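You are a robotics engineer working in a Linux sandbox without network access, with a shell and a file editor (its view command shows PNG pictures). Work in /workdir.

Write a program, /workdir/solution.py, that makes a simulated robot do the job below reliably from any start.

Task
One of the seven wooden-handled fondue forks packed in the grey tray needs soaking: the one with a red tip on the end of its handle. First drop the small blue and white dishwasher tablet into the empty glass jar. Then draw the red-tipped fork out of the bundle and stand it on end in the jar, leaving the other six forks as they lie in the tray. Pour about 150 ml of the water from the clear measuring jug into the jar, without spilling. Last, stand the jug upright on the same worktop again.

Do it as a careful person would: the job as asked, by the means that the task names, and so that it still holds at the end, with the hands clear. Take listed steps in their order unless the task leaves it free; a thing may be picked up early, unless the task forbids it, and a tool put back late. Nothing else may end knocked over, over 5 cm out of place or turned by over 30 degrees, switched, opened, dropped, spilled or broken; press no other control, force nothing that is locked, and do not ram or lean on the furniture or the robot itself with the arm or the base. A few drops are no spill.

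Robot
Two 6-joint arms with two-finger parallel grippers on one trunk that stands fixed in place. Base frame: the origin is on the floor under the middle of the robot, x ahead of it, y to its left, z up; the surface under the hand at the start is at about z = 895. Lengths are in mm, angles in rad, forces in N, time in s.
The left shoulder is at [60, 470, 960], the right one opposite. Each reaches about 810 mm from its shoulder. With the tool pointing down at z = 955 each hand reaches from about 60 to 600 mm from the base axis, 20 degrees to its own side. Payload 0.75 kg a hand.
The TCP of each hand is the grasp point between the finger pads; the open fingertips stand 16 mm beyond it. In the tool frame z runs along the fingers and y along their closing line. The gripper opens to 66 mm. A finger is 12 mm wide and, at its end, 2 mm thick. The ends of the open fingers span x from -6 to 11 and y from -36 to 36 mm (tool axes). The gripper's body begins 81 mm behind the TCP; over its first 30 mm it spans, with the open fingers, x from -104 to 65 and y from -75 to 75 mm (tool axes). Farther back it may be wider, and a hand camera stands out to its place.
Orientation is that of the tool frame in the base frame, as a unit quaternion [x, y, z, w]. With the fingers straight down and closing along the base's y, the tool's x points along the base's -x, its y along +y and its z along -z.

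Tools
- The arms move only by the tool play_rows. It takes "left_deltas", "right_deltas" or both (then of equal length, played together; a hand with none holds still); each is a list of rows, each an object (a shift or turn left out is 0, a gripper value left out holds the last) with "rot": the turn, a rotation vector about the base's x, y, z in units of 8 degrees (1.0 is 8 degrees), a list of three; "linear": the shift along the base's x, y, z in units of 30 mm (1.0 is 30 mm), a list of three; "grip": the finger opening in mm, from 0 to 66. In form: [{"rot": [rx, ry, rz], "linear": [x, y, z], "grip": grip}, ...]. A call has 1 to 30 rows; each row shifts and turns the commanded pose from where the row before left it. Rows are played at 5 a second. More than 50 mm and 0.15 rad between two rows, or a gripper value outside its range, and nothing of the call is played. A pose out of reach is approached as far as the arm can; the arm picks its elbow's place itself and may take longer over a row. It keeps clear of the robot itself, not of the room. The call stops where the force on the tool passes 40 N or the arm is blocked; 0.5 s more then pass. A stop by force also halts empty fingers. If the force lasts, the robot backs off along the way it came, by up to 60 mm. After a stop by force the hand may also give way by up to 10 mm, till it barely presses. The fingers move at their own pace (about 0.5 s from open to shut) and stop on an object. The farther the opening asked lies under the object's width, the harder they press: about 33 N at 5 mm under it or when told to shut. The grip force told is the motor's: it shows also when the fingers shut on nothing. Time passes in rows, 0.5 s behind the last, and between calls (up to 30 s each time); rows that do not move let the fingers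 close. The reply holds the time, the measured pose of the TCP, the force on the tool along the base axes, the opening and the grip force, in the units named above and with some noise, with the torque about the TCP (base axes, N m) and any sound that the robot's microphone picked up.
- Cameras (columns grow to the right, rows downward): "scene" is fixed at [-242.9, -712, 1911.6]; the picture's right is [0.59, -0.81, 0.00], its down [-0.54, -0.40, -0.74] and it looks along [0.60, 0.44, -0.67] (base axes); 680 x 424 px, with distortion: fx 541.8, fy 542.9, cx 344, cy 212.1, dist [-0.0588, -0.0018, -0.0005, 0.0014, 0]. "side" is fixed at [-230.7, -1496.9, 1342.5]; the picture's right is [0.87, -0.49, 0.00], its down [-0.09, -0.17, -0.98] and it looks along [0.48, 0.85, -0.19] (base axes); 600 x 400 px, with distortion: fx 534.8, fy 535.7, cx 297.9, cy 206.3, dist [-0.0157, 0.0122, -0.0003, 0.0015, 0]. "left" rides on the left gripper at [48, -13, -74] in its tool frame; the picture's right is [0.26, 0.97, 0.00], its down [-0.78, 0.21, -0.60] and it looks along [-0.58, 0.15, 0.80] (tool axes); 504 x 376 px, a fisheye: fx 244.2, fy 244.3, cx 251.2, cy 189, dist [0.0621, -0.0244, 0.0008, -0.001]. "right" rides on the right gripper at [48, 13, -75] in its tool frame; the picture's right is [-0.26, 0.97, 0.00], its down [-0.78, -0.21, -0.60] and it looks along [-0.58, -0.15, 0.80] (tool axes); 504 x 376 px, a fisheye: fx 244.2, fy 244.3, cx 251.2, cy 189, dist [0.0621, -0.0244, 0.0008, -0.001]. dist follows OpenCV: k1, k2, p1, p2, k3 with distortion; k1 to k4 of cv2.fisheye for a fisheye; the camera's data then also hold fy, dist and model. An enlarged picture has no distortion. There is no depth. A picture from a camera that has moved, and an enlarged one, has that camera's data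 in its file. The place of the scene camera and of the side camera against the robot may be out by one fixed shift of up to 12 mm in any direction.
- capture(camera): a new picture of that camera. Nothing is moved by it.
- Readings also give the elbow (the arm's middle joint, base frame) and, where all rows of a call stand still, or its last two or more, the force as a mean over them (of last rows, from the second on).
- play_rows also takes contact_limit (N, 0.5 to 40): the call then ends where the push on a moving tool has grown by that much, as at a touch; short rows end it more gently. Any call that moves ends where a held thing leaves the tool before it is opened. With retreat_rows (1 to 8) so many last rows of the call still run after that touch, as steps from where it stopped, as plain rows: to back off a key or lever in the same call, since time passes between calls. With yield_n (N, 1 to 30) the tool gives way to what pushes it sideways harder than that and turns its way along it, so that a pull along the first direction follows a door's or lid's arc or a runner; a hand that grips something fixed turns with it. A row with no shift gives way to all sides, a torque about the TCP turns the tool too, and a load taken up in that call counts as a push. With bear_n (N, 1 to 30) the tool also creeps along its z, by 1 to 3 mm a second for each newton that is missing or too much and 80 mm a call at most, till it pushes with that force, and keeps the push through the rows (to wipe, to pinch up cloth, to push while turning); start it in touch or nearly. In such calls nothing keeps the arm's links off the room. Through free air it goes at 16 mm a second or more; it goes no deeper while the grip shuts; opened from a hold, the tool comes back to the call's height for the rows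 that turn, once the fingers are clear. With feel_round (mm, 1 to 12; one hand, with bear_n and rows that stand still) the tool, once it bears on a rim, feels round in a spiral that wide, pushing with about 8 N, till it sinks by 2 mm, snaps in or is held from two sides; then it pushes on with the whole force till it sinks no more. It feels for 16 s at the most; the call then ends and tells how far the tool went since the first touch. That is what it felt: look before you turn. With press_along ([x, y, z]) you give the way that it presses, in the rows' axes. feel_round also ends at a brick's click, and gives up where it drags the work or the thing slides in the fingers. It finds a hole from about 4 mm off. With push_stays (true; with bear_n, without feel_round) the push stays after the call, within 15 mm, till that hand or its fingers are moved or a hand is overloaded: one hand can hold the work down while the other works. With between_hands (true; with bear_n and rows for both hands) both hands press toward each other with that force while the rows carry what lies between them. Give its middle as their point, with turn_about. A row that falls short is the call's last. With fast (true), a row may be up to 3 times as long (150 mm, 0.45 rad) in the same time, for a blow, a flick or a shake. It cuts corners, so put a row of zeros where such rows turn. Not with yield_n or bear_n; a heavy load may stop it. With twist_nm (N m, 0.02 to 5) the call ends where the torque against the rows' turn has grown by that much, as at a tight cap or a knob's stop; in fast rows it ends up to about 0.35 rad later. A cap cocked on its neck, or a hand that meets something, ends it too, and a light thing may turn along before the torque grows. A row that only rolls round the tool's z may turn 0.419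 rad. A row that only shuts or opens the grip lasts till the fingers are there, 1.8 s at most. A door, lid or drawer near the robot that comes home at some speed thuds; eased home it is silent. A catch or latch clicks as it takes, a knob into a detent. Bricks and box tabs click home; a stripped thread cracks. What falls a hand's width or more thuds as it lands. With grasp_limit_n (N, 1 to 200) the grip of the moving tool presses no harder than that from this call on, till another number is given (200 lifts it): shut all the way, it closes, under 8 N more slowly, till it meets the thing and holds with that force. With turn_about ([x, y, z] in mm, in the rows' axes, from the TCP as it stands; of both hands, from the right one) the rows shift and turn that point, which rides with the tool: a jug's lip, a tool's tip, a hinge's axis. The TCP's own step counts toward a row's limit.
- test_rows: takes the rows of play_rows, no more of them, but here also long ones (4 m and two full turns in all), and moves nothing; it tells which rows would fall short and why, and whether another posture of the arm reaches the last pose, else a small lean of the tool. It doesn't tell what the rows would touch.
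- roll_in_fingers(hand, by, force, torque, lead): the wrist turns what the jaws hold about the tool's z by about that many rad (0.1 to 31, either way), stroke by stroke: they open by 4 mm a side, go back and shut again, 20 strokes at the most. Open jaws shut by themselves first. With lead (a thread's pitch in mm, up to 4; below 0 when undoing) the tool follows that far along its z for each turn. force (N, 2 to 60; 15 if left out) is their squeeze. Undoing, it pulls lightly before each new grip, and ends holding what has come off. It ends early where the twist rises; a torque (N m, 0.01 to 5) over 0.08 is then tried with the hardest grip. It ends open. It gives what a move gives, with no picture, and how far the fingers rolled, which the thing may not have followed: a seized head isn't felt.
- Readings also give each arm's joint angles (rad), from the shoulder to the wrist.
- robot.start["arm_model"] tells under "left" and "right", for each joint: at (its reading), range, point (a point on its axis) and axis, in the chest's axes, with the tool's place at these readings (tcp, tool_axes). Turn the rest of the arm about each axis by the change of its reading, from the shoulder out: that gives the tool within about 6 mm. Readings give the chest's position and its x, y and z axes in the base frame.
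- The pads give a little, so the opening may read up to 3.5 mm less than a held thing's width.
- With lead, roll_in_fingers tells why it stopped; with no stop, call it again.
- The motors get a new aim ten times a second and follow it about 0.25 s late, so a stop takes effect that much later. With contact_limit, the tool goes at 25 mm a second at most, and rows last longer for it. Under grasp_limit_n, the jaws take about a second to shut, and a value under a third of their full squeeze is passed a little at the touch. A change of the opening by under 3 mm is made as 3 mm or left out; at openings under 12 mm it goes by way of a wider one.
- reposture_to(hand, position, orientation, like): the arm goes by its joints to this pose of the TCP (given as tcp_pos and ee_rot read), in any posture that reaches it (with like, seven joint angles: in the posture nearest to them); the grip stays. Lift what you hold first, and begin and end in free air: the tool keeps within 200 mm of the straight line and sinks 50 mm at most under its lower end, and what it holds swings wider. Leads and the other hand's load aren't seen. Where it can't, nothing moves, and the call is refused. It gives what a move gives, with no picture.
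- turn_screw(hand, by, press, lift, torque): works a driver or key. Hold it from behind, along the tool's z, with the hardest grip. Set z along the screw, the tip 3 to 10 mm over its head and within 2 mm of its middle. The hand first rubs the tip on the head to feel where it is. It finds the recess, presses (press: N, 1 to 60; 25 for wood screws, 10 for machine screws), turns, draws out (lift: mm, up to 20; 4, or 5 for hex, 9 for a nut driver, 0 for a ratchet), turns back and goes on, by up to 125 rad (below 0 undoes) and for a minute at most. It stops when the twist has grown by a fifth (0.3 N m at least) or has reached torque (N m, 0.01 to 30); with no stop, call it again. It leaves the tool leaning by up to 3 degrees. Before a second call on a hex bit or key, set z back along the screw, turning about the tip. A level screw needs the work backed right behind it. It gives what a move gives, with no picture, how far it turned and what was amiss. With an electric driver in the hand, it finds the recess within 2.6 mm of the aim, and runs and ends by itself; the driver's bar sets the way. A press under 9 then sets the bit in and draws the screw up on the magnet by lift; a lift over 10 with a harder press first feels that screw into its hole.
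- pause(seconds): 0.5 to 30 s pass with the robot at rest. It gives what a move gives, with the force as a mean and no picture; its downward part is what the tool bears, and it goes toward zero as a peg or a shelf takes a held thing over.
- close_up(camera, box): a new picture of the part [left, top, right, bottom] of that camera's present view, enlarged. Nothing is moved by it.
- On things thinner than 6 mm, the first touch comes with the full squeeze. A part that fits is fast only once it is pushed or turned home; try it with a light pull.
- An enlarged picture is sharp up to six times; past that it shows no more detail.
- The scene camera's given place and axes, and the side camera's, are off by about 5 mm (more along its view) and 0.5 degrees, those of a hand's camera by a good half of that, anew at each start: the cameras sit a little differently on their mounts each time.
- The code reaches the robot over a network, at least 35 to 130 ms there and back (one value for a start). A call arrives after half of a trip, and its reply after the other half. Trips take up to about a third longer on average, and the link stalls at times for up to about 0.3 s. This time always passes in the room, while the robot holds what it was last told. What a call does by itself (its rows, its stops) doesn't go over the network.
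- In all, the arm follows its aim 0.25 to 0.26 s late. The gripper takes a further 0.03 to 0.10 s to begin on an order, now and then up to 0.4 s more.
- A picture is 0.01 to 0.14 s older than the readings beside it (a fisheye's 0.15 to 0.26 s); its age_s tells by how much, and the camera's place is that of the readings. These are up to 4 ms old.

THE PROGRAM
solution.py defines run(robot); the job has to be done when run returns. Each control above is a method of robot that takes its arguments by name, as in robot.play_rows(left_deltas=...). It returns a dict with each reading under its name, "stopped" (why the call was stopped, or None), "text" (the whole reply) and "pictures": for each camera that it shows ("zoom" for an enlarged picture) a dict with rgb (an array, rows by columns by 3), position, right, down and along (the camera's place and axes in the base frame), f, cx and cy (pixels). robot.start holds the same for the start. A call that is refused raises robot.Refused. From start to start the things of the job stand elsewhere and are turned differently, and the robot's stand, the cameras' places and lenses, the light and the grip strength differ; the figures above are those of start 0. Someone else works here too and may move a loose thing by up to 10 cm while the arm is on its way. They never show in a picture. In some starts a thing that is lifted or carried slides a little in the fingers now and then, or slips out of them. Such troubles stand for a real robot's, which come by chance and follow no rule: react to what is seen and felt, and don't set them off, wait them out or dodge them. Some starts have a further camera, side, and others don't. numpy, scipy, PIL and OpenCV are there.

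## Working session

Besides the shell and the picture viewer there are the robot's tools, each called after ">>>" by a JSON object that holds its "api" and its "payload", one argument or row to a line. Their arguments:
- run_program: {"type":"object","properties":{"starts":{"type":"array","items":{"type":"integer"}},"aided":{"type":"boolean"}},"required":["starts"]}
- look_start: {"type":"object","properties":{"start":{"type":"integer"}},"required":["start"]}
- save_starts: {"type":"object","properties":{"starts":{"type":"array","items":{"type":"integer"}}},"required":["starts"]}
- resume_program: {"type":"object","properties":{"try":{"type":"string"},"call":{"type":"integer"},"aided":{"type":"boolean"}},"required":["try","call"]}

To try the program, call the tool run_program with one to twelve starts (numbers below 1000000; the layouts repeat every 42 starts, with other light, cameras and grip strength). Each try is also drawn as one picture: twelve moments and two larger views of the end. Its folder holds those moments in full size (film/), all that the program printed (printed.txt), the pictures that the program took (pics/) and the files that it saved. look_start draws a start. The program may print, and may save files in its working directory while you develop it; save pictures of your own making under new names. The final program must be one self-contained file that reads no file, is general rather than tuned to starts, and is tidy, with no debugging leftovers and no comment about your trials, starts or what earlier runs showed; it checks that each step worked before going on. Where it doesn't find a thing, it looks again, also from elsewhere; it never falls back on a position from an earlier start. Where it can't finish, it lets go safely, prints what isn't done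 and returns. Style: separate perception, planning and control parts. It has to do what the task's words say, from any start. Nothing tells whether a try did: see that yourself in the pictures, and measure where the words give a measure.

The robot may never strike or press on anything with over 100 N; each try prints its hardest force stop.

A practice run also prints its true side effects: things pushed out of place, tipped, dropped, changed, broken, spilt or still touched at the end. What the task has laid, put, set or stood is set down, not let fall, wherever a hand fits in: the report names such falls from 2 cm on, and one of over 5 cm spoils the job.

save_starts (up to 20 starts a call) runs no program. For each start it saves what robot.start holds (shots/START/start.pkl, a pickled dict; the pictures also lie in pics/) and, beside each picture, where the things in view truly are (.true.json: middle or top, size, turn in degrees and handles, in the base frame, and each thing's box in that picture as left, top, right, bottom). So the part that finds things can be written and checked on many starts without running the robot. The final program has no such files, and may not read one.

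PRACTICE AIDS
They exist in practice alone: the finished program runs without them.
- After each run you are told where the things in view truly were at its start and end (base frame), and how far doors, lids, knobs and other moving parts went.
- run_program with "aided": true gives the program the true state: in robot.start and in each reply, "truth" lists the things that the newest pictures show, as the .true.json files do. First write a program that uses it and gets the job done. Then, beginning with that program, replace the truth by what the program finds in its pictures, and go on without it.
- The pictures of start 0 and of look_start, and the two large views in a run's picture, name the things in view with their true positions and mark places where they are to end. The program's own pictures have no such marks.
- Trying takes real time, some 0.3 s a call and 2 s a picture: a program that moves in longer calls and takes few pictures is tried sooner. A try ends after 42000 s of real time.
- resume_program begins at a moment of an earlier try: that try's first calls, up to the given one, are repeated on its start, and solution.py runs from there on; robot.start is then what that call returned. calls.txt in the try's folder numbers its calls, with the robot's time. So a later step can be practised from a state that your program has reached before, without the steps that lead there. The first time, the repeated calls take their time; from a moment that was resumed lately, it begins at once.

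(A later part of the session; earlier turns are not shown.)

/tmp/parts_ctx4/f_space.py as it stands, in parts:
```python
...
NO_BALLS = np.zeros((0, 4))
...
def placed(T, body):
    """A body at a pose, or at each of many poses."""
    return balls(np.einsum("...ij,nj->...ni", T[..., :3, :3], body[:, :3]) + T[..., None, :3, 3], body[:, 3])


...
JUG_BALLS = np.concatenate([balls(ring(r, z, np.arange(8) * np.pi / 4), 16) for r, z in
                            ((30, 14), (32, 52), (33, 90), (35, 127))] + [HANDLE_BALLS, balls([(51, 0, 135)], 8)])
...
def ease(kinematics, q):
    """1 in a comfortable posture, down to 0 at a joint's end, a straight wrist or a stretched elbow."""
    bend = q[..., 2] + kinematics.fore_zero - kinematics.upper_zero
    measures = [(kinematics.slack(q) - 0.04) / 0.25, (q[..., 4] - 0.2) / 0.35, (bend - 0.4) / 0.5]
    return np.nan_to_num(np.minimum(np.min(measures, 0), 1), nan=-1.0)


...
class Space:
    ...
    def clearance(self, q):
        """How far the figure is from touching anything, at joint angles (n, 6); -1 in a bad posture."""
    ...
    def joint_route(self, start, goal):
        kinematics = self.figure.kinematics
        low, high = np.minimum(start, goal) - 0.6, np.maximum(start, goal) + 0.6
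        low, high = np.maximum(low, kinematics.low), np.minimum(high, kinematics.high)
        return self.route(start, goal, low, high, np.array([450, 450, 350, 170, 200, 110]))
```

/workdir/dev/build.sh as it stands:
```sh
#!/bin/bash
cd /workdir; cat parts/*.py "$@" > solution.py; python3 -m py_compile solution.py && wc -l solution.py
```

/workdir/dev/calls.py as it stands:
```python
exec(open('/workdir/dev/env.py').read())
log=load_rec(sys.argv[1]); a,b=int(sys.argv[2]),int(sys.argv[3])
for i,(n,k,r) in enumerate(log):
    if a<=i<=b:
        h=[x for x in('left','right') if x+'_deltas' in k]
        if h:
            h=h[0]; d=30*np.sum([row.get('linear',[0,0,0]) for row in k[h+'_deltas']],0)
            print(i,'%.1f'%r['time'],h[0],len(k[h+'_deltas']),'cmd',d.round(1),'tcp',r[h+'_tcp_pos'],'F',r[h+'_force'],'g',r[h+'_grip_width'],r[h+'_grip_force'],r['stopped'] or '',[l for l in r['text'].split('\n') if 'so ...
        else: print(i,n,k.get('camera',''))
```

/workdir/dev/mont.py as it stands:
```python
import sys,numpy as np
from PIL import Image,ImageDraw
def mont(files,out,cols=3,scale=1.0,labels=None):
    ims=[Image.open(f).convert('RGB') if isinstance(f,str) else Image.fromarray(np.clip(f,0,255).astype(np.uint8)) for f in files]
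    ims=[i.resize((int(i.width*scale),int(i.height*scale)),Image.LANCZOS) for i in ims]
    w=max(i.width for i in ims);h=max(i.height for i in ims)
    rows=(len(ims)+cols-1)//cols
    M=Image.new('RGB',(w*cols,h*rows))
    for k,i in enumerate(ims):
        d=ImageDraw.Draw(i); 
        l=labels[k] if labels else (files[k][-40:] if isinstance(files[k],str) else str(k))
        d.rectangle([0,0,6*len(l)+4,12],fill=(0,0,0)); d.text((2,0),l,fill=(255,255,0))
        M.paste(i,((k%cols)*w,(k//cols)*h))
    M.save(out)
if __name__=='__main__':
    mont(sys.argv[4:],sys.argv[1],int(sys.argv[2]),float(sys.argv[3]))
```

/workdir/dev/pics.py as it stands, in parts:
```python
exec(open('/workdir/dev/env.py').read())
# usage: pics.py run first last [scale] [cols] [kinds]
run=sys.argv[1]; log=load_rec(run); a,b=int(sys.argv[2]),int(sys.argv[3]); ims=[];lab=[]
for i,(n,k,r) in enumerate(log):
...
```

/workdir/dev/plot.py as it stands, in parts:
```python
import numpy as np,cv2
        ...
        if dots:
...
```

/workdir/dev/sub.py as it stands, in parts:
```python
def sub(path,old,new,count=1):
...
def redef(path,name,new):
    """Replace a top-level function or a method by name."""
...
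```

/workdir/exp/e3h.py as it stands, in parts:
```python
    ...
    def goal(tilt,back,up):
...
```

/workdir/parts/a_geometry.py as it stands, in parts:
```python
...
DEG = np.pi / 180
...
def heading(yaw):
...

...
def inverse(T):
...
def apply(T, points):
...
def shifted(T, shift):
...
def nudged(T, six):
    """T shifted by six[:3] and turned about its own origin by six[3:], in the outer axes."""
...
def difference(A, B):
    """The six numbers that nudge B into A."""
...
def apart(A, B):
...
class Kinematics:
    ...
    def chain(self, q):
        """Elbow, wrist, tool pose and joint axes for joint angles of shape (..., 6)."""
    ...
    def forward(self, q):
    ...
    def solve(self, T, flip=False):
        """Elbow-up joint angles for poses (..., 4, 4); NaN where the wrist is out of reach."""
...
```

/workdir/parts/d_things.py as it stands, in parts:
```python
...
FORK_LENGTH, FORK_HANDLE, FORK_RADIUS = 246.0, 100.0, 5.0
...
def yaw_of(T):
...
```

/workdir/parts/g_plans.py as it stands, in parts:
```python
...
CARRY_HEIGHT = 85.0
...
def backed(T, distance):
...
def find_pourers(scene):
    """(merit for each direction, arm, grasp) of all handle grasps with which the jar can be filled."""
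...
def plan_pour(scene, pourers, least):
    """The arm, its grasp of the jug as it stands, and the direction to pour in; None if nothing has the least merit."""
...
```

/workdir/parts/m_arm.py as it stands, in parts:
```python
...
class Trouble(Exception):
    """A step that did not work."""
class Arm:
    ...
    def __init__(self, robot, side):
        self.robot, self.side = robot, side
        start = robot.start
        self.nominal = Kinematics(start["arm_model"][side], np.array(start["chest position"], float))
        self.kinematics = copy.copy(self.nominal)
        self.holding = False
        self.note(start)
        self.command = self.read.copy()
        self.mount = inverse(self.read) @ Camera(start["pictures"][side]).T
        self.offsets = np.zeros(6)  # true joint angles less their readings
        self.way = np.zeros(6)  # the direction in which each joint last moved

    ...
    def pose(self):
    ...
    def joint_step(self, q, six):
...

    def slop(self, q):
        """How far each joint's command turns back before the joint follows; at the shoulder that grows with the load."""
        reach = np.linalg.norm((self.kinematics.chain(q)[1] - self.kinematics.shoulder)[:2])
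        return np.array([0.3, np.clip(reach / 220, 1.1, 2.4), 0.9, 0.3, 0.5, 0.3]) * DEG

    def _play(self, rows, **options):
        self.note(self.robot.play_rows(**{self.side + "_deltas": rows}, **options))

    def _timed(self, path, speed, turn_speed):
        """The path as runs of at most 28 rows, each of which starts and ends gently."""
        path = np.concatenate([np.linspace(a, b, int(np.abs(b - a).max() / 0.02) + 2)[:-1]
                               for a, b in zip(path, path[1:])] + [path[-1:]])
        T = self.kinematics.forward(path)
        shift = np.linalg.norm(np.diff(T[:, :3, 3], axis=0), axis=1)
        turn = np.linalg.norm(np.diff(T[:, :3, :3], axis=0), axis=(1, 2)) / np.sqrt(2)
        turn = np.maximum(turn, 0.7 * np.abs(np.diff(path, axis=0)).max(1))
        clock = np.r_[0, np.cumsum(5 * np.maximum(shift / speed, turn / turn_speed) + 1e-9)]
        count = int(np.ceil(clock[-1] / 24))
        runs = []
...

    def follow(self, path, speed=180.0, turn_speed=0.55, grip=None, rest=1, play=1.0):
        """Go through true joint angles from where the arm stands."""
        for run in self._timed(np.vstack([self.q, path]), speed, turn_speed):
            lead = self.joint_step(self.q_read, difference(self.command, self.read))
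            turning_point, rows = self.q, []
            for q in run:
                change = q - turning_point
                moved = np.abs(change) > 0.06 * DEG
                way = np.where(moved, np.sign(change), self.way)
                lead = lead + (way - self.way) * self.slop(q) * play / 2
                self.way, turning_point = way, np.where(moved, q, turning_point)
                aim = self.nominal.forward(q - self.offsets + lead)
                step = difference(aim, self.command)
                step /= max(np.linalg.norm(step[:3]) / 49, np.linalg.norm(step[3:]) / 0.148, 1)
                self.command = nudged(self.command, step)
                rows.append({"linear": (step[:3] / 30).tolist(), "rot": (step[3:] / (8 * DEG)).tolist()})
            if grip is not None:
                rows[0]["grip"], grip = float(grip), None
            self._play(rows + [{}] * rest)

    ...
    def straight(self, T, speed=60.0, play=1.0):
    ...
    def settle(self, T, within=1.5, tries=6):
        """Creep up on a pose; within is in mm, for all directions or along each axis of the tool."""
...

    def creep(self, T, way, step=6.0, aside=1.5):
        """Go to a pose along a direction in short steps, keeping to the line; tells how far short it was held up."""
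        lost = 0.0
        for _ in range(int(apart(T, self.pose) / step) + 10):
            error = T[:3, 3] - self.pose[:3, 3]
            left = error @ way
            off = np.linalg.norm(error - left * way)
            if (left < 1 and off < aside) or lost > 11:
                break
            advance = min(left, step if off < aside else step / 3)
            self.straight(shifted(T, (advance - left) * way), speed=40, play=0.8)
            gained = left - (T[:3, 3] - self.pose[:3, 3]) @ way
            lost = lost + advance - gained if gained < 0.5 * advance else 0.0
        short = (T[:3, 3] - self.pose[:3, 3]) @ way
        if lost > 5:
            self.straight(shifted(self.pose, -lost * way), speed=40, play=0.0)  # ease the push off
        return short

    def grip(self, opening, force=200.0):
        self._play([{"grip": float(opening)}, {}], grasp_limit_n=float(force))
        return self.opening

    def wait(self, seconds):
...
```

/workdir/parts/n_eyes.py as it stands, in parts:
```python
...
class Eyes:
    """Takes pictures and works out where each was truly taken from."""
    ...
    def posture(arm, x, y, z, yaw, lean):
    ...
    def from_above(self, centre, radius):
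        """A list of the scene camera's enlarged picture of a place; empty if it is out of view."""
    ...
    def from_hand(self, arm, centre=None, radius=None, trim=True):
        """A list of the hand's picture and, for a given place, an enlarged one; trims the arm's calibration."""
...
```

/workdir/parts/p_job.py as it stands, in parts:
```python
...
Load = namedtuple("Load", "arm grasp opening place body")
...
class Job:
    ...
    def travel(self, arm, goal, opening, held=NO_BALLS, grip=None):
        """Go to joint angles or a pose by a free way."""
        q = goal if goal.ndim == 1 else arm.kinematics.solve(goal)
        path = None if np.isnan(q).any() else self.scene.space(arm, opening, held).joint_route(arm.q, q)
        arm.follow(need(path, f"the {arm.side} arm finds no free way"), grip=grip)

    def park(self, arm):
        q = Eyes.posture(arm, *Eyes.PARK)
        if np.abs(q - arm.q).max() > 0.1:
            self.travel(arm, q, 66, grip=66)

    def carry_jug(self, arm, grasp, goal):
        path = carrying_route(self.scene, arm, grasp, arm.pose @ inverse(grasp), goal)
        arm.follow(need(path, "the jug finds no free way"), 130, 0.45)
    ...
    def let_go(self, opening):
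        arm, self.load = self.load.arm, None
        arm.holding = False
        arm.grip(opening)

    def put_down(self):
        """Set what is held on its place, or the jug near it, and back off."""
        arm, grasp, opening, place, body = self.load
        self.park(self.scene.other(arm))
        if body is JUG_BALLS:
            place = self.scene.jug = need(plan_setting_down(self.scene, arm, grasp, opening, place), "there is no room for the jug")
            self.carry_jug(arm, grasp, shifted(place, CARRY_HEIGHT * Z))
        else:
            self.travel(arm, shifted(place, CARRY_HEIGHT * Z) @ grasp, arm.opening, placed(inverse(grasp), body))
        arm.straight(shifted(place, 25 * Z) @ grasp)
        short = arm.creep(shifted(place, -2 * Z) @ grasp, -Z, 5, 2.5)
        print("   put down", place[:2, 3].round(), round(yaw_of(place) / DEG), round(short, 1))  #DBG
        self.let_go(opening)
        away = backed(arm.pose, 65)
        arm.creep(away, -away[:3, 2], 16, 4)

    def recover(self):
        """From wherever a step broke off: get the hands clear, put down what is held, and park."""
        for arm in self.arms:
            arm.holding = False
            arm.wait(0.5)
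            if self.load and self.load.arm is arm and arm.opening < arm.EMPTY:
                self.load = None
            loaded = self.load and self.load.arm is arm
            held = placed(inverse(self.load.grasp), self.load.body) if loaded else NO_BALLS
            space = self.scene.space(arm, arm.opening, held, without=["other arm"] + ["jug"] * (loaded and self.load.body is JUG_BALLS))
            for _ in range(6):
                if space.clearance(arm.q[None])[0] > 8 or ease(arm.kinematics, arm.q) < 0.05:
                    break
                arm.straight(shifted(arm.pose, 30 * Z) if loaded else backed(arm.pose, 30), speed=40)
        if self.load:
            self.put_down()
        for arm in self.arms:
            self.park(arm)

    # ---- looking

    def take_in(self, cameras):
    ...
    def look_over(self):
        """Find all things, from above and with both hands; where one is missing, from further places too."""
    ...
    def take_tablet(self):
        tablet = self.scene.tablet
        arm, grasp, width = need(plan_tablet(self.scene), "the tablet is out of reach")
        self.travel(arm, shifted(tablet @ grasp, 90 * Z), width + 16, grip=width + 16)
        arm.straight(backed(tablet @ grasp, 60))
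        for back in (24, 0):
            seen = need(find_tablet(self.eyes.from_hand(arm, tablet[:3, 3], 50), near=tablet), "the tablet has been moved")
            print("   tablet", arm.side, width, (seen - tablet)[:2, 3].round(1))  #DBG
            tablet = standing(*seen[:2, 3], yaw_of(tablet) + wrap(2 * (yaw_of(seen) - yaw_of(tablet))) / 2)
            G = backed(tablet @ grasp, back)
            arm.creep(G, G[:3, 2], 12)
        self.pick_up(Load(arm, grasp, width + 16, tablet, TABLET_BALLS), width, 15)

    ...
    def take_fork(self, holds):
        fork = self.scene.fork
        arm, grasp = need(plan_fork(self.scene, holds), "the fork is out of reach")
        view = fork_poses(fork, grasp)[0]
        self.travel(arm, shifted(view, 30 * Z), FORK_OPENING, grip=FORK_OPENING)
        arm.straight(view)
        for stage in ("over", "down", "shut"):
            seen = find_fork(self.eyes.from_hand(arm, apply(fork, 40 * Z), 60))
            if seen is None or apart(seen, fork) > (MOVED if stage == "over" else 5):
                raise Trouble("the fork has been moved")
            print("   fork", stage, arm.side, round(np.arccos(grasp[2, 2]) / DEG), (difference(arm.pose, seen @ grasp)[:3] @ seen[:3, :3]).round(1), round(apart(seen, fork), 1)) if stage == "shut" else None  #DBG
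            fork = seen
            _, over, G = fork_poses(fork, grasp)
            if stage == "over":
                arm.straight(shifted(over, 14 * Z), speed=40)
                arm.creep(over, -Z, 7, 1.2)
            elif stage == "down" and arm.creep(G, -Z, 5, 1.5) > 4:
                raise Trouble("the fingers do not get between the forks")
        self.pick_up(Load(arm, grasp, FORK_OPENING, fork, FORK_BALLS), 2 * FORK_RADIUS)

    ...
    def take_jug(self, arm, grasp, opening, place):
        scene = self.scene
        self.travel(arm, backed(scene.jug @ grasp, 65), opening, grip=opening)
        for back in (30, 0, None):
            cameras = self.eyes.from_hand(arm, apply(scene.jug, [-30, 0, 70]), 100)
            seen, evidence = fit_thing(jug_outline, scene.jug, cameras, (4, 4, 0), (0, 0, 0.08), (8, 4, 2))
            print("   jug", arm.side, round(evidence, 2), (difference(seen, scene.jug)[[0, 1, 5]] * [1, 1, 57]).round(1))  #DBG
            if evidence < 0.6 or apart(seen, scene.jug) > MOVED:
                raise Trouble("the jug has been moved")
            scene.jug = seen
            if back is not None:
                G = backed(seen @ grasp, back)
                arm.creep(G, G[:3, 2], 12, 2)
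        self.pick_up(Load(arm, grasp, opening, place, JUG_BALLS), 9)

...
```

```bash
cd /workdir && cat > dev/t1.py <<'E'
exec(open('/workdir/dev/env.py').read())
D=pickle.load(open('out/band.pkl','rb'))
# width of the band: lead after sliding one way less lead after sliding the other way, at nearly the same posture
for j in range(6):
    rows=[]
    for key in sorted({(d['run'],d['h']) for d in D}):
        S=[d for d in D if (d['run'],d['h'])==key]; last=None
        for d in S:
            dq=(d['q']-d['q0'])[j]/DEG; c=np.diff(d['qs'][:,j]); c=c[np.abs(c)>1e-5]
            if abs(dq)<0.2 or not len(c) or np.any(np.sign(c[-3:])!=np.sign(dq)): continue
            jug=d['held'] and d['i']>170 and d['w']<12
            if last is not None and last[0]!=np.sign(dq) and np.abs(d['q']-last[1]['q']).max()<14*DEG and jug==last[2]:
                rows.append((d['geo'][1],d['geo'][2],jug,np.sign(dq)*(d['lead']-last[1]['lead'])[j]/DEG))
            last=(np.sign(dq),d,jug)
    R=np.array(rows,float); out='J%d'%(j+1)
    for jug in(0,1):
        for lo,hi in((0,300),(300,400),(400,480),(480,700)):
            m=(R[:,2]==jug)&(R[:,0]>=lo)&(R[:,0]<hi)
            if m.sum(): out+=' |%s%d n%d %.2f±%.2f'%('L' if jug else '',R[m,0].mean(),m.sum(),np.median(R[m,3]),R[m,3].std())
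    print(out)
E
python3 dev/t1.py
```

```text
J1 |386 n6 0.34±0.21 |432 n41 0.24±0.15 |498 n15 0.21±0.13 |L288 n2 0.39±0.05 |L363 n4 0.45±0.17 |L448 n11 0.23±0.20 |L510 n2 0.27±0.05
J2 |378 n9 2.09±0.07 |444 n28 2.19±0.44 |499 n15 2.27±0.40 |L355 n3 2.37±0.30 |L458 n3 2.76±0.12 |L501 n3 2.75±0.24
J3 |373 n11 0.79±0.22 |441 n48 0.77±0.42 |498 n40 0.74±0.37 |L284 n2 0.91±0.02 |L375 n4 1.08±0.17 |L456 n14 0.61±0.44 |L509 n6 0.73±0.48
J4 |385 n10 0.09±0.24 |442 n73 0.14±0.29 |502 n27 0.17±0.29 |L288 n2 0.43±0.14 |L362 n2 0.83±0.00 |L452 n22 0.29±0.53 |L506 n15 0.37±0.37
J5 |380 n13 0.40±0.21 |438 n38 0.31±0.32 |498 n22 0.38±0.39 |L364 n6 0.49±0.31 |L449 n19 0.44±0.32 |L506 n13 0.30±0.31
J6 |380 n14 0.24±0.31 |440 n83 0.17±0.32 |500 n39 0.31±0.29 |L289 n3 0.37±0.20 |L351 n4 0.50±0.19 |L450 n16 0.31±0.44 |L503 n10 0.10±0.61
```

```bash
cd /workdir && cat > /tmp/ed.py <<'E'
exec(open('/workdir/dev/sub.py').read())
sub('m_arm.py','        self.holding = False\n','        self.holding = self.burdened = False  # whether the hand holds a thing, and a heavy one\n')
redef('m_arm.py','slop','''
    def slop(self, q):
        """How far each joint's command turns back before the joint follows; that grows with what the joint bears."""
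        reach = np.linalg.norm((self.kinematics.chain(q)[1] - self.kinematics.shoulder)[:2])
        bare = np.array([0.25, np.clip(reach / 200, 1.1, 2.3), 0.8, 0.2, 0.4, 0.25])
        return (bare + self.burdened * np.array([0.05, 0.5, 0.15, 0.15, 0.05, 0.1])) * DEG

    @property
    def lead(self):
        """How far each joint's command is ahead of its reading."""
        return self.joint_step(self.q_read, difference(self.command, self.read))

    def _row(self, q_command):
        step = difference(self.nominal.forward(q_command), self.command)
        step /= max(np.linalg.norm(step[:3]) / 49, np.linalg.norm(step[3:]) / 0.148, 1)
        self.command = nudged(self.command, step)
        return {"linear": (step[:3] / 30).tolist(), "rot": (step[3:] / (8 * DEG)).tolist()}
''')
redef('m_arm.py','follow','''
    def follow(self, path, speed=180.0, turn_speed=0.55, grip=None, rest=1, play=1.0):
        """Go through true joint angles from where the arm stands; play is the share of the slop that is made up for."""
        for run in self._timed(np.vstack([self.q, path]), speed, turn_speed):
            lead, turning_point, rows = self.lead, self.q, []
            for q in run:
                change = q - turning_point
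                moved = np.abs(change) > 0.06 * DEG
                way = np.where(moved, np.sign(change), self.way)
                lead = lead + (way - self.way) * self.slop(q) * play / 2
                self.way, turning_point = way, np.where(moved, q, turning_point)
                rows.append(self._row(q - self.offsets + lead))
            if grip is not None:
                rows[0]["grip"], grip = float(grip), None
            self._play(rows + [{}] * rest)
''')
redef('m_arm.py','creep','''
    def creep(self, T, way, step=6.0, aside=1.5):
        """Go to a pose along a direction in short steps, keeping to the line; tells how far short it was held up."""
        lost = 0.0
        for _ in range(int(apart(T, self.pose) / step) + 10):
            error = T[:3, 3] - self.pose[:3, 3]
            left = error @ way
            off = np.linalg.norm(error - left * way)
            if lost == 0:
                idle = self.lead - self.way * self.slop(self.q) / 2
            if (left < 1 and off < aside) or lost > 11:
                break
            advance = min(left, step if off < aside else step / 3)
            self.straight(shifted(T, (advance - left) * way), speed=40, play=0.8)
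            gained = left - (T[:3, 3] - self.pose[:3, 3]) @ way
            lost = lost + advance - gained if gained < 0.5 * advance else 0.0
        if lost > 4:  # take the push back
            self.way = np.zeros(6)
            self._play([self._row(self.q_read + idle), {}])
        return (T[:3, 3] - self.pose[:3, 3]) @ way
''')
sub('p_job.py','''        q = goal if goal.ndim == 1 else arm.kinematics.solve(goal)
        path = None if np.isnan(q).any() else self.scene.space(arm, opening, held).joint_route(arm.q, q)
''','''        q, space = goal if goal.ndim == 1 else arm.kinematics.solve(goal), self.scene.space(arm, opening, held)
        path = None if np.isnan(q).any() or space.clearance(arm.q[None])[0] < -5 else space.joint_route(arm.q, q)
''')
sub('p_job.py','''        q = Eyes.posture(arm, *Eyes.PARK)
        if np.abs(q - arm.q).max() > 0.1:
            self.travel(arm, q, 66, grip=66)
''','''        q = Eyes.posture(arm, *Eyes.PARK)
        if np.abs(q - arm.q).max() > 0.1:
            self.travel(arm, q, arm.opening)
        if arm.opening < 60:
            arm.grip(66)
''')
redef('p_job.py','pick_up','''
    def pick_up(self, load, least, most, force=200.0):
        """Shut the fingers and lift; the opening has to stay between least and most."""
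        arm, start = load.arm, load.arm.pose
        if not least < arm.grip(0, force) < most:
            arm.grip(load.opening)
            raise Trouble("the fingers missed their hold")
        self.load, arm.holding, arm.burdened = load, True, load.body is JUG_BALLS
        for height, speed in ((22, 30), (CARRY_HEIGHT, 60)):
            arm.straight(shifted(start, height * Z), speed)
            print("      opening", arm.opening)  #DBG
            if not least < arm.opening < most:
                self.lower(start)
                raise Trouble("the hold did not bear")
''')
sub('p_job.py','        arm.holding = False\n        arm.grip(opening)\n','''        arm.holding = arm.burdened = False
        arm.grip(opening)

    def lower(self, T):
        """Bring the hand down to a pose at which its load stands, let go and back off."""
        arm = self.load.arm
        short = arm.creep(T, -Z, 7, 8)
        print("   put down", T[:2, 3].round(), round(short, 1))  #DBG
        self.let_go(self.load.opening)
        away = backed(arm.pose, 65)
        arm.straight(backed(arm.pose, 25), speed=40)
        arm.settle(away, 8)
''')
sub('p_job.py','''        short = arm.creep(shifted(place, -2 * Z) @ grasp, -Z, 5, 2.5)
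        print("   put down", place[:2, 3].round(), round(yaw_of(place) / DEG), round(short, 1))  #DBG
        self.let_go(opening)
        away = backed(arm.pose, 65)
        arm.creep(away, -away[:3, 2], 16, 4)
''','''        arm.settle(shifted(place, 25 * Z) @ grasp, 3, 2)
        self.lower(place @ grasp)
''')
redef('p_job.py','recover','''
    def recover(self):
        """From wherever a step broke off: get the hands clear, put down what is held, and park."""
        for arm in self.arms:
            arm.holding = False
            arm.wait(0.5)
            load = self.load if self.load and self.load.arm is arm else None
            if load and arm.opening < arm.EMPTY:
                self.let_go(arm.opening)
                load = None
            held = placed(inverse(load.grasp), load.body) if load else NO_BALLS
            space = self.scene.space(arm, arm.opening, held, without=["other arm"] + ["jug"] * arm.burdened)
            for _ in range(6):
                if space.clearance(arm.q[None])[0] > 8 or ease(arm.kinematics, arm.q) < 0.05:
                    break
                arm.straight(shifted(arm.pose, 30 * Z) if load else backed(arm.pose, 30), speed=40)
        if self.load:
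            self.put_down()
        for arm in self.arms:
            self.park(arm)
''')
sub('p_job.py','TABLET_BALLS), width, 15)','TABLET_BALLS), width - 5, width + 5, 15)')
sub('p_job.py','FORK_BALLS), 2 * FORK_RADIUS)','FORK_BALLS), 5, 13)')
sub('p_job.py','place, JUG_BALLS), 9)','place, JUG_BALLS), *((7.6, 13) if grasp[0, 3] < -60 else (3, 8)))')
E
python3 /tmp/ed.py
cat > exp/e10.py <<'E'


def run(robot):
    job=Job(robot); job.look_over(); sc=job.scene
    arm,g0,direction=plan_pour(sc,find_pourers(sc),1.0); print('grasp',g0[:3,3].round(),g0[:3,2].round(2))
    for extra in (-12,-6,0,6,12):
        g=backed(g0,-extra); J=sc.jug
        t=[t for t in robot.capture(camera='scene')['truth'] if t['name']=='measuring jug'][0]
        print('extra',extra,'err',(J[:2,3]-t['centre'][:2]+23.5*heading(t['yaw']*DEG)[:2]).round(1),round(yaw_of(J)/DEG-t['yaw'],1))
        job.travel(arm,backed(J@g,65),30,grip=30); job.eyes.from_hand(arm,apply(J,[-30,0,70]),100)
        arm.creep(J@g,(J@g)[:3,2],12,2); job.eyes.from_hand(arm,apply(J,[-70,0,80]),60)
        try:
            job.pick_up(Load(arm,g,30,J,JUG_BALLS),2.6,14)
            job.eyes.from_hand(arm,apply(arm.pose@inverse(g),[-70,0,80]),60,trim=False)
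            arm.wait(10); print('   later',arm.opening,'[%d]'%len(robot.log)); job.eyes.from_above(apply(arm.pose@inverse(g),[-20,0,70]),110)
            job.put_down()
        except Trouble as e: print(e); job.recover()
        job.look_over(); sc=job.scene
E
dev/build.sh exp/e10.py dev/rec.py; grep -n '"truth"\|truth' exp/truth.py | head
```

```text
2169 solution.py
6:    for t in r.get('truth',[]):
9:def jug_truth(robot,cam='scene'):
```

>>> {"api": "run_program", "payload": {
  "starts": [3],
  "aided": true
}}

```text
start 3: the program ran to its end; ended at 756 s after 383 calls; force stops 0; side effects: none; picture: runs/024_start3/film.png
truly, at the start (base frame, mm): dishwasher tablet middle [297.0, 117.0, 902.0], turned -129.0 degrees; empty jar middle [477.0, 44.0, 957.0], turned -172.0 degrees; fondue fork middle [320.0, -94.0, 916.0], turned -90.0 degrees; empty jar top [477.0, 44.0, 901.0], turned -172.0 degrees; measuring jug middle [481.0, -117.0, 965.0], turned -81.0 degrees; right worktop top [430.0, -300.0, 895.0], turned -90.0 degrees; fondue fork middle [299.0, -94.0, 916.0], turned -90.0 degrees; fondue fork middle [341.0, -94.0, 916.0], turned -90.0 degrees; thermometer button middle [316.0, -632.0, 917.0], slid to -0.0 (shut 0.0, open 5.0); probe thermometer middle [352.0, -731.0, 904.0], turned -160.0 degrees; kettle switch middle [553.0, -488.0, 933.0], turned to 0.0 degrees (shut 0.0, open 14.0); kettle lid middle [651.0, -435.0, 1110.0], turned to -0.0 degrees (shut 0.0, open 82.0); tap spout middle [605.0, 640.0, 1033.0], turned to 0.0 degrees (shut -25.0, open 55.0); kettle middle [650.0, -463.0, 1009.0], turned -90.0 degrees; top utensil drawer middle [445.0, -555.0, 796.0], slid to 0.0 (shut 0.0, open 410.0); kettle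 base middle [650.0, -432.0, 906.0], turned -90.0 degrees
truly, at the end (base frame, mm): dishwasher tablet middle [297.0, 117.0, 902.0], turned -129.0 degrees; empty jar middle [477.0, 44.0, 957.0], turned -172.0 degrees; fondue fork middle [312.0, -93.0, 916.0], turned -92.0 degrees; empty jar top [477.0, 44.0, 901.0], turned -172.0 degrees; measuring jug middle [426.0, -94.0, 965.0], turned -55.0 degrees; right worktop top [430.0, -300.0, 895.0], turned -90.0 degrees; fondue fork middle [291.0, -93.0, 916.0], turned -92.0 degrees; fondue fork middle [333.0, -94.0, 916.0], turned -92.0 degrees; thermometer button middle [316.0, -632.0, 917.0], slid to -0.0 (shut 0.0, open 5.0); probe thermometer middle [352.0, -731.0, 904.0], turned -160.0 degrees; cooker front left knob middle [230.0, -920.0, 857.0], turned to 180.0 degrees (shut 180.0, open 0.0)
truly, parts that move: thermometer button slides from 0 (shut) to 5 (open) mm: -0 at the start, -0 to -0 on the way, -0 at the end; kettle switch turns from 0 (shut) to 14 (open) degrees: 0 at the start, 0 to 0 on the way, 0 at the end; kettle lid turns from 0 (shut) to 82 (open) degrees: -0 at the start, -0 to -0 on the way, -0 at the end; tap spout turns from -25 (shut) to 55 (open) degrees: 0 at the start, 0 to 0 on the way, 0 at the end; top utensil drawer slides from 0 (shut) to 410 (open) mm: 0 at the start, 0 to 0 on the way, 0 at the end; cooker front left knob turns from 180 (shut) to 0 (open) degrees: 180 at the start, 180 to 180 on the way, 180 at the end; kitchen tap lever turns from 0 (shut) to 32 (open) degrees: -0 at the start, -0 to -0 on the way, -0 at the end; top cutlery drawer slides from 0 (shut) to 410 (open) mm: 0 at the start, 0 to 0 on the way, 0 at the end
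      tablet shares [0.0, 0.0, 0.0, 0.0, 0.0, 0.46, 0.0, 0.0, 0.0]
      standing votes 0.0 14
      levels [52.7, 50.5]
   found [[294.0, 118.0], [319.0, 29.0], [477.0, 43.0], [485.0, -141.0]] -81 in jar False False water 251
grasp [-86.   6.  92.] [ 0.13  0.93 -0.34]
extra -12 err [  8.1 -47.1] -0.1
      opening 11.5
      opening 11.5
   later 11.5 [49]
   put down [467. -55.] 0.9
      tablet shares [0.0, 0.0, 1.0, 0.0, 0.0, 1.0, 0.0, 0.0, 0.0]
      standing votes 0.0 14
      levels [52.4, 50.4]
   found [[296.0, 116.0], [319.0, 30.0], [477.0, 43.0], [485.0, -140.0]] -82 in jar False False water 250
extra -6 err [  7.3 -47.7] 0.2
      opening 8.5
      opening 8.5
   later 8.6 [120]
   put down [473. -54.] 4.7
      tablet shares [0.0, 0.0, 1.0, 0.0, 0.0, 1.0, 0.0, 0.0, 0.0]
      standing votes 0.0 14
      levels [52.0]
   found [[295.0, 117.0], [319.0, 30.0], [477.0, 43.0], [445.0, -125.0]] -36 in jar False False water 253
extra 0 err [ 39.2 -29.5] -0.4
      opening 8.1
      opening 8.1
   later 8.3 [190]
   put down [402. -50.] 1.0
      tablet shares [0.0, 0.0, 1.0, 0.0, 0.0, 1.0, 0.0, 0.0, 0.0]
      standing votes 0.0 14
      levels [52.1, 49.9, 51.9]
   found [[295.0, 117.0], [316.0, 30.0], [477.0, 43.0], [445.0, -120.0]] -55 in jar False False water 253
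extra 6 err [ 27.6 -40.4] 0.6
      opening 7.9
      opening 7.9
   later 7.7 [259]
   put down [406. -43.] 0.8
      tablet shares [0.0, 0.0, 0.33, 0.29, 0.0, 0.0, 1.0, 0.0, 0.0, 0.0]
      standing votes 0.0 14
      levels [52.5, 50.7, 52.5]
   found [[296.0, 116.0], [315.0, 30.0], [477.0, 43.0], [445.0, -116.0]] -51 in jar False False water 256
extra 12 err [ 29.5 -38.3] 0.6
      opening 7.4
      opening 7.4
   later 7.4 [332]
   put down [406. -39.] -0.2
      tablet shares [0.0, 0.0, 0.71, 0.08, 0.0, 0.0, 1.0, 0.0, 0.0, 0.0]
      standing votes 0.0 14
      levels [52.3, 50.2, 52.3]
   found [[296.0, 116.0], [315.0, 30.0], [477.0, 43.0], [440.0, -115.0]] -55 in jar False False water 255
```

```bash
cd /workdir; python3 dev/calls.py 024_start3 120 137 | cut -c1-150;  python3 dev/calls.py 024_start3 190 206 | cut -c1-150; python3 dev/pics.py 024_start3 26 335 0.6 5 close_upright
```

```text
120 close_up scene
121 250.7 r 2 cmd [ -1.7   8.1 -39. ] tcp [474.1, -52.9, 1064.0] F [0.3, 1.9, 2.9] g 8.6 27.8  
122 253.1 r 9 cmd [  2.3  -4.4 -51.6] tcp [474.3, -57.1, 1011.8] F [0.7, 1.8, 2.8] g 8.6 27.5  
123 254.1 r 2 cmd [-0.2  1.5 -7. ] tcp [474.0, -56.7, 1004.4] F [1.3, 2.7, 3.6] g 8.6 28.1  
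124 255.1 r 2 cmd [ 0.1  1.1 -7. ] tcp [474.5, -56.0, 998.9] F [-2.2, -1.2, 1.0] g 8.6 28.0  
125 256.1 r 2 cmd [-0.5  0.4 -7.1] tcp [473.9, -55.6, 996.4] F [0.7, 2.4, 3.9] g 8.5 28.4  
126 257.1 r 2 cmd [ 0.3 -1.2 -6.7] tcp [474.4, -54.0, 993.4] F [0.6, 1.5, 6.0] g 8.6 28.0  
127 258.1 r 2 cmd [-0.8 -0.7 -7. ] tcp [473.8, -53.9, 991.8] F [1.9, 4.4, 8.8] g 8.6 28.0  
128 259.1 r 2 cmd [-0.7  4.3 30.1] tcp [474.1, -53.3, 992.2] F [7.4, 15.4, -3.2] g 8.6 28.5  
129 261.1 r 2 cmd [0 0 0] tcp [474.1, -53.3, 992.2] F [-0.5, -1.9, -1.0] g 29.5 0.1  
130 263.3 r 8 cmd [-26.   -3.1  15.7] tcp [449.4, -53.8, 1003.0] F [11.4, 18.0, -7.1] g 29.5 0.2  
131 265.5 r 8 cmd [-36.9  -1.2   8.8] tcp [411.8, -54.4, 1014.0] F [7.3, 15.3, -7.7] g 29.5 0.2  
132 271.3 r 23 cmd [-118.3 -128.4   65.5] tcp [292.3, -180.6, 1089.2] F [0.7, 2.6, -7.6] g 29.5 0.1  
133 276.5 r 23 cmd [-128.8 -507.1   76.1] tcp [166.3, -696.5, 1174.2] F [2.3, -2.2, -8.7] g 29.5 0.1  
134 277.6 r 2 cmd [0 0 0] tcp [165.6, -695.6, 1175.9] F [1.5, 0.3, -7.4] g 65.5 0.0  
135 close_up scene
136 close_up scene
137 close_up scene
190 close_up scene
191 389.5 r 10 cmd [ 31.   20.1 -26.6] tcp [404.9, -52.7, 1067.0] F [-4.6, -15.3, -5.3] g 8.3 28.2  
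192 391.9 r 9 cmd [ -2.2  -0.3 -62.7] tcp [402.9, -51.3, 1010.4] F [0.3, -1.2, 2.8] g 8.3 28.4  
193 392.9 r 2 cmd [ 1.8  0.1 -7.6] tcp [405.3, -50.6, 1003.3] F [-1.7, 2.6, 2.3] g 8.3 27.3  
194 393.8 r 2 cmd [-2.8  0.5 -6.5] tcp [402.7, -51.2, 996.9] F [1.8, 0.4, 3.6] g 8.3 28.9  
195 394.8 r 2 cmd [ 2.6 -0.9 -7. ] tcp [403.7, -50.2, 993.4] F [1.1, 2.3, 4.8] g 8.1 28.2  
196 395.9 r 2 cmd [-0.8  0.3 -7.7] tcp [403.0, -49.8, 989.1] F [0.0, -1.0, 4.6] g 8.1 27.7  
197 396.9 r 2 cmd [ 0.5 -1.3 -3.9] tcp [402.3, -49.9, 986.6] F [-4.1, -1.8, 5.1] g 8.1 28.0  
198 398.9 r 2 cmd [0 0 0] tcp [402.1, -49.8, 986.1] F [-0.9, -1.4, -1.5] g 30.1 0.0  
199 401.1 r 8 cmd [-23.  -10.5  26.2] tcp [382.8, -61.4, 990.6] F [8.5, 14.3, -6.0] g 30.1 0.0  
200 403.3 r 8 cmd [-36.1 -15.2  16.4] tcp [346.8, -76.1, 1010.0] F [7.1, 13.3, -5.1] g 30.1 0.1  
201 409.0 r 23 cmd [-101.2  -93.2   36.3] tcp [244.4, -171.6, 1048.9] F [-0.1, 1.4, -9.8] g 30.1 0.0  
202 414.2 r 23 cmd [ -79.3 -523.9  117.9] tcp [167.0, -697.6, 1172.9] F [1.8, -0.4, -9.4] g 30.1 0.0  
203 415.4 r 2 cmd [0 0 0] tcp [167.0, -697.6, 1173.4] F [0.1, -1.6, -6.4] g 66.1 0.0  
204 close_up scene
205 close_up scene
206 close_up scene
```

View /workdir/out/m.png

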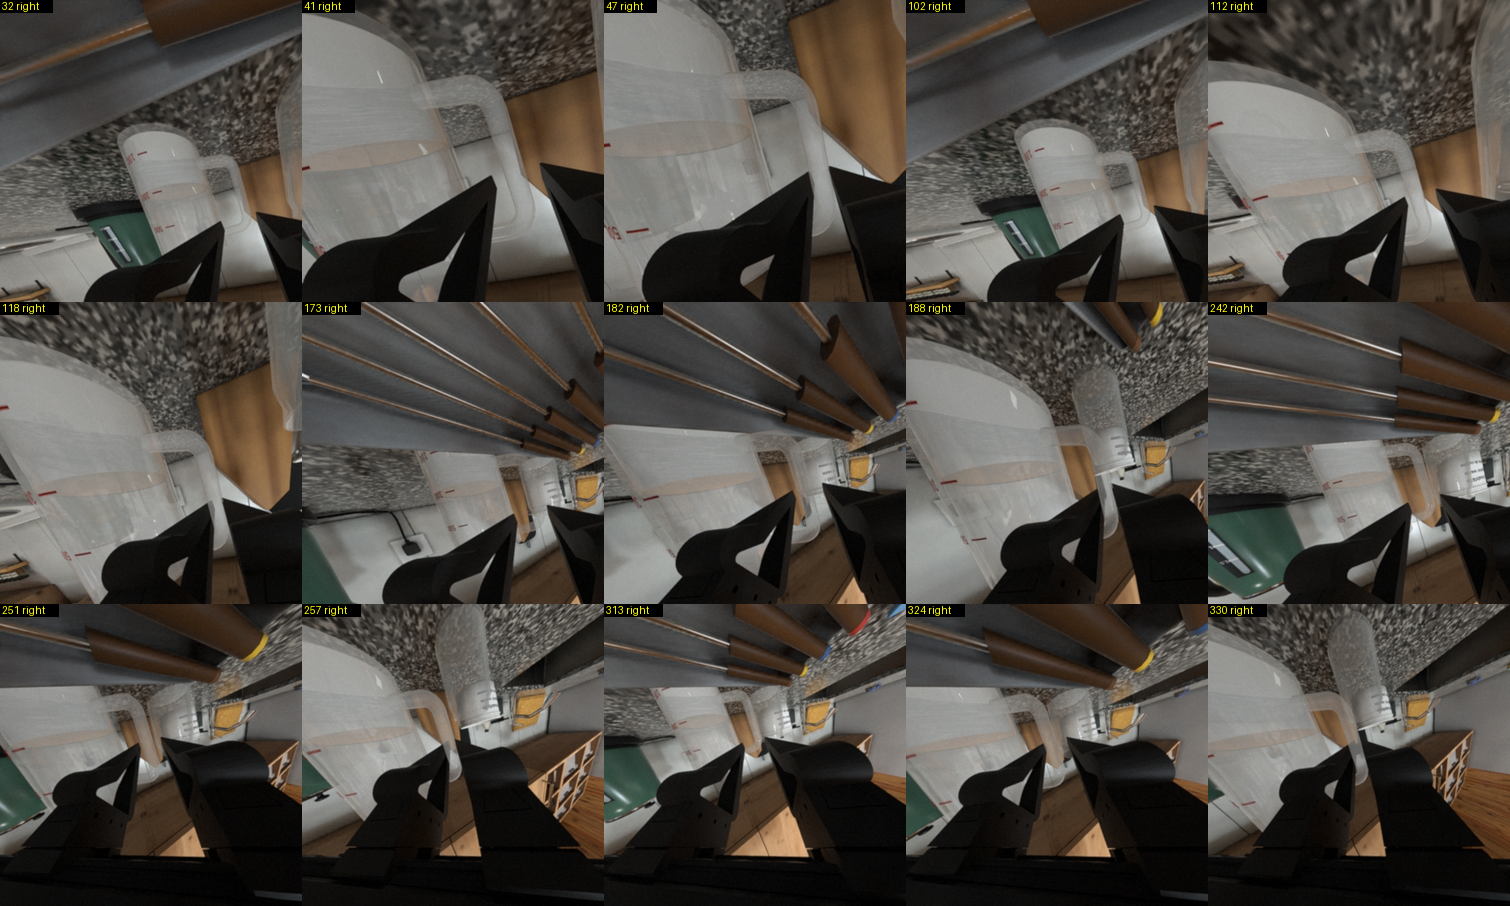

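```bash
cd /workdir && cat > exp/e11.py <<'E'

RESUME=('024_start3',127)
_lg=Job.let_go
def _let_go(self,opening):
    r=self.eyes.robot; arm=self.load.arm
    if len(r.log)<120: return _lg(self,opening)
    def shot():
        self.eyes.from_hand(arm,apply(self.scene.jug,[-70,0,80]),60,trim=False); self.eyes.from_above(apply(self.scene.jug,[-40,0,70]),110)
    shot(); _lg(self,opening); shot()
    for k in range(4): arm.straight(backed(arm.pose,12),speed=40); shot()
    raise KeyboardInterrupt
Job.let_go=_let_go
_r0=run
def run(robot):
    try: _r0(robot)
    except KeyboardInterrupt: pass
E
dev/build.sh exp/e10.py exp/e11.py dev/rec.py; grep -n "^ *12[5-9]" runs/024_start3/calls.txt | cut -c1-120
```

```text
2185 solution.py
125:125 256.1 s play_rows
126:126 257.1 s play_rows
127:127 258.1 s play_rows
128:128 259.1 s play_rows
129:129 261.1 s play_rows
```

>>> {"api": "resume_program", "payload": {
  "try": "024_start3",
  "call": 127,
  "aided": true
}}

```text
start 3: the program ran to its end; ended at 307 s after 30 calls; force stops 0; side effects: measuring jug is still touched; picture: runs/025_start3/film.png
truly, at the start (base frame, mm): dishwasher tablet middle [297.0, 117.0, 902.0], turned -129.0 degrees; empty jar middle [477.0, 44.0, 957.0], turned -172.0 degrees; fondue fork middle [320.0, -94.0, 916.0], turned -90.0 degrees; empty jar top [477.0, 44.0, 901.0], turned -172.0 degrees; measuring jug middle [481.0, -117.0, 965.0], turned -81.0 degrees; right worktop top [430.0, -300.0, 895.0], turned -90.0 degrees; fondue fork middle [299.0, -94.0, 916.0], turned -90.0 degrees; fondue fork middle [341.0, -94.0, 916.0], turned -90.0 degrees; thermometer button middle [316.0, -632.0, 917.0], slid to -0.0 (shut 0.0, open 5.0); probe thermometer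 middle [352.0, -731.0, 904.0], turned -160.0 degrees; kettle switch middle [553.0, -488.0, 933.0], turned to 0.0 degrees (shut 0.0, open 14.0); kettle lid middle [651.0, -435.0, 1110.0], turned to -0.0 degrees (shut 0.0, open 82.0); tap spout middle [605.0, 640.0, 1033.0], turned to 0.0 degrees (shut -25.0, open 55.0); kettle middle [650.0, -463.0, 1009.0], turned -90.0 degrees; top utensil drawer middle [445.0, -555.0, 796.0], slid to 0.0 (shut 0.0, open 410.0); kettle base middle [650.0, -432.0, 906.0], turned -90.0 degrees
truly, at the end (base frame, mm): dishwasher tablet middle [297.0, 117.0, 902.0], turned -129.0 degrees; empty jar middle [477.0, 44.0, 957.0], turned -172.0 degrees; fondue fork middle [320.0, -94.0, 916.0], turned -90.0 degrees; empty jar top [477.0, 44.0, 901.0], turned -172.0 degrees; measuring jug middle [451.0, -102.0, 970.0], turned -65.0 degrees; right worktop top [430.0, -300.0, 895.0], turned -90.0 degrees; fondue fork middle [299.0, -94.0, 916.0], turned -90.0 degrees; fondue fork middle [341.0, -94.0, 916.0], turned -90.0 degrees; fondue fork middle [383.0, -94.0, 916.0], turned -90.0 degrees; fondue fork middle [362.0, -94.0, 916.0], turned -90.0 degrees; fork tray middle [320.0, -97.0, 910.0], turned 0.0 degrees; fondue fork middle [278.0, -94.0, 916.0], turned -90.0 degrees; fondue fork middle [257.0, -94.0, 916.0], turned -90.0 degrees; top cutlery drawer middle [445.0, 25.0, 796.0], slid to 0.0 (shut 0.0, open 410.0); wooden block middle [660.0, 15.0, 1005.0], turned -90.0 degrees; compost bucket middle [655.0, 215.0, 963.0], turned -90.0 degrees
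truly, parts that move: thermometer button slides from 0 (shut) to 5 (open) mm: -0 at the start, -0 to -0 on the way, -0 at the end; kettle switch turns from 0 (shut) to 14 (open) degrees: 0 at the start, 0 to 0 on the way, 0 at the end; kettle lid turns from 0 (shut) to 82 (open) degrees: -0 at the start, -0 to -0 on the way, -0 at the end; tap spout turns from -25 (shut) to 55 (open) degrees: 0 at the start, 0 to 0 on the way, 0 at the end; top utensil drawer slides from 0 (shut) to 410 (open) mm: 0 at the start, 0 to 0 on the way, 0 at the end; cooker front left knob turns from 180 (shut) to 0 (open) degrees: 180 at the start, 180 to 180 on the way, 180 at the end; kitchen tap lever turns from 0 (shut) to 32 (open) degrees: -0 at the start, -0 to -0 on the way, -0 at the end; top cutlery drawer slides from 0 (shut) to 410 (open) mm: 0 at the start, 0 to 0 on the way, 0 at the end
      tablet shares [0.0, 0.0, 0.0, 0.0, 0.0, 0.46, 0.0, 0.0, 0.0]
      standing votes 0.0 14
      levels [52.7, 50.5]
   found [[294.0, 118.0], [319.0, 29.0], [477.0, 43.0], [485.0, -141.0]] -81 in jar False False water 251
grasp [-86.   6.  92.] [ 0.13  0.93 -0.34]
extra -12 err [  8.1 -47.1] -0.1
      opening 11.5
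      opening 11.5
   later 11.5 [49]
   put down [467. -55.] 0.9
      tablet shares [0.0, 0.0, 1.0, 0.0, 0.0, 1.0, 0.0, 0.0, 0.0]
      standing votes 0.0 14
      levels [52.4, 50.4]
   found [[296.0, 116.0], [319.0, 30.0], [477.0, 43.0], [485.0, -140.0]] -82 in jar False False water 250
extra -6 err [  7.3 -47.7] 0.2
      opening 8.5
      opening 8.5
   later 8.6 [120]
--- live from call 128
   put down [473. -54.] 1.9
```

```bash
cd /workdir && python3 dev/calls.py 025_start3 127 160 | grep cmd | cut -c1-150; python3 dev/pics.py 025_start3 128 160 0.75 4 close_up
```

```text
127 258.1 r 2 cmd [-0.8 -0.7 -7. ] tcp [473.8, -53.9, 991.8] F [1.9, 4.4, 8.8] g 8.6 28.0  
128 289.1 r 2 cmd [-0.7  4.3 30.1] tcp [473.4, -52.8, 989.4] F [6.5, 15.0, -3.9] g 8.6 28.5  
133 292.6 r 2 cmd [0 0 0] tcp [473.5, -53.0, 989.7] F [-0.1, -2.1, 0.0] g 29.7 0.0  
138 295.8 r 6 cmd [-13.7  -2.8  12. ] tcp [461.1, -52.6, 998.7] F [11.5, 18.0, -6.7] g 29.7 0.2  
143 299.0 r 6 cmd [-11.7  -0.9   3.3] tcp [449.5, -54.9, 1003.7] F [10.0, 17.7, -6.1] g 29.7 0.2  
148 302.2 r 6 cmd [-11.6  -0.8   3.4] tcp [438.3, -54.9, 1007.1] F [10.0, 16.9, -6.5] g 29.7 0.2  
153 305.4 r 6 cmd [-11.6  -0.8   3.3] tcp [427.1, -55.8, 1009.8] F [8.2, 13.9, -7.3] g 29.9 0.2  
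```

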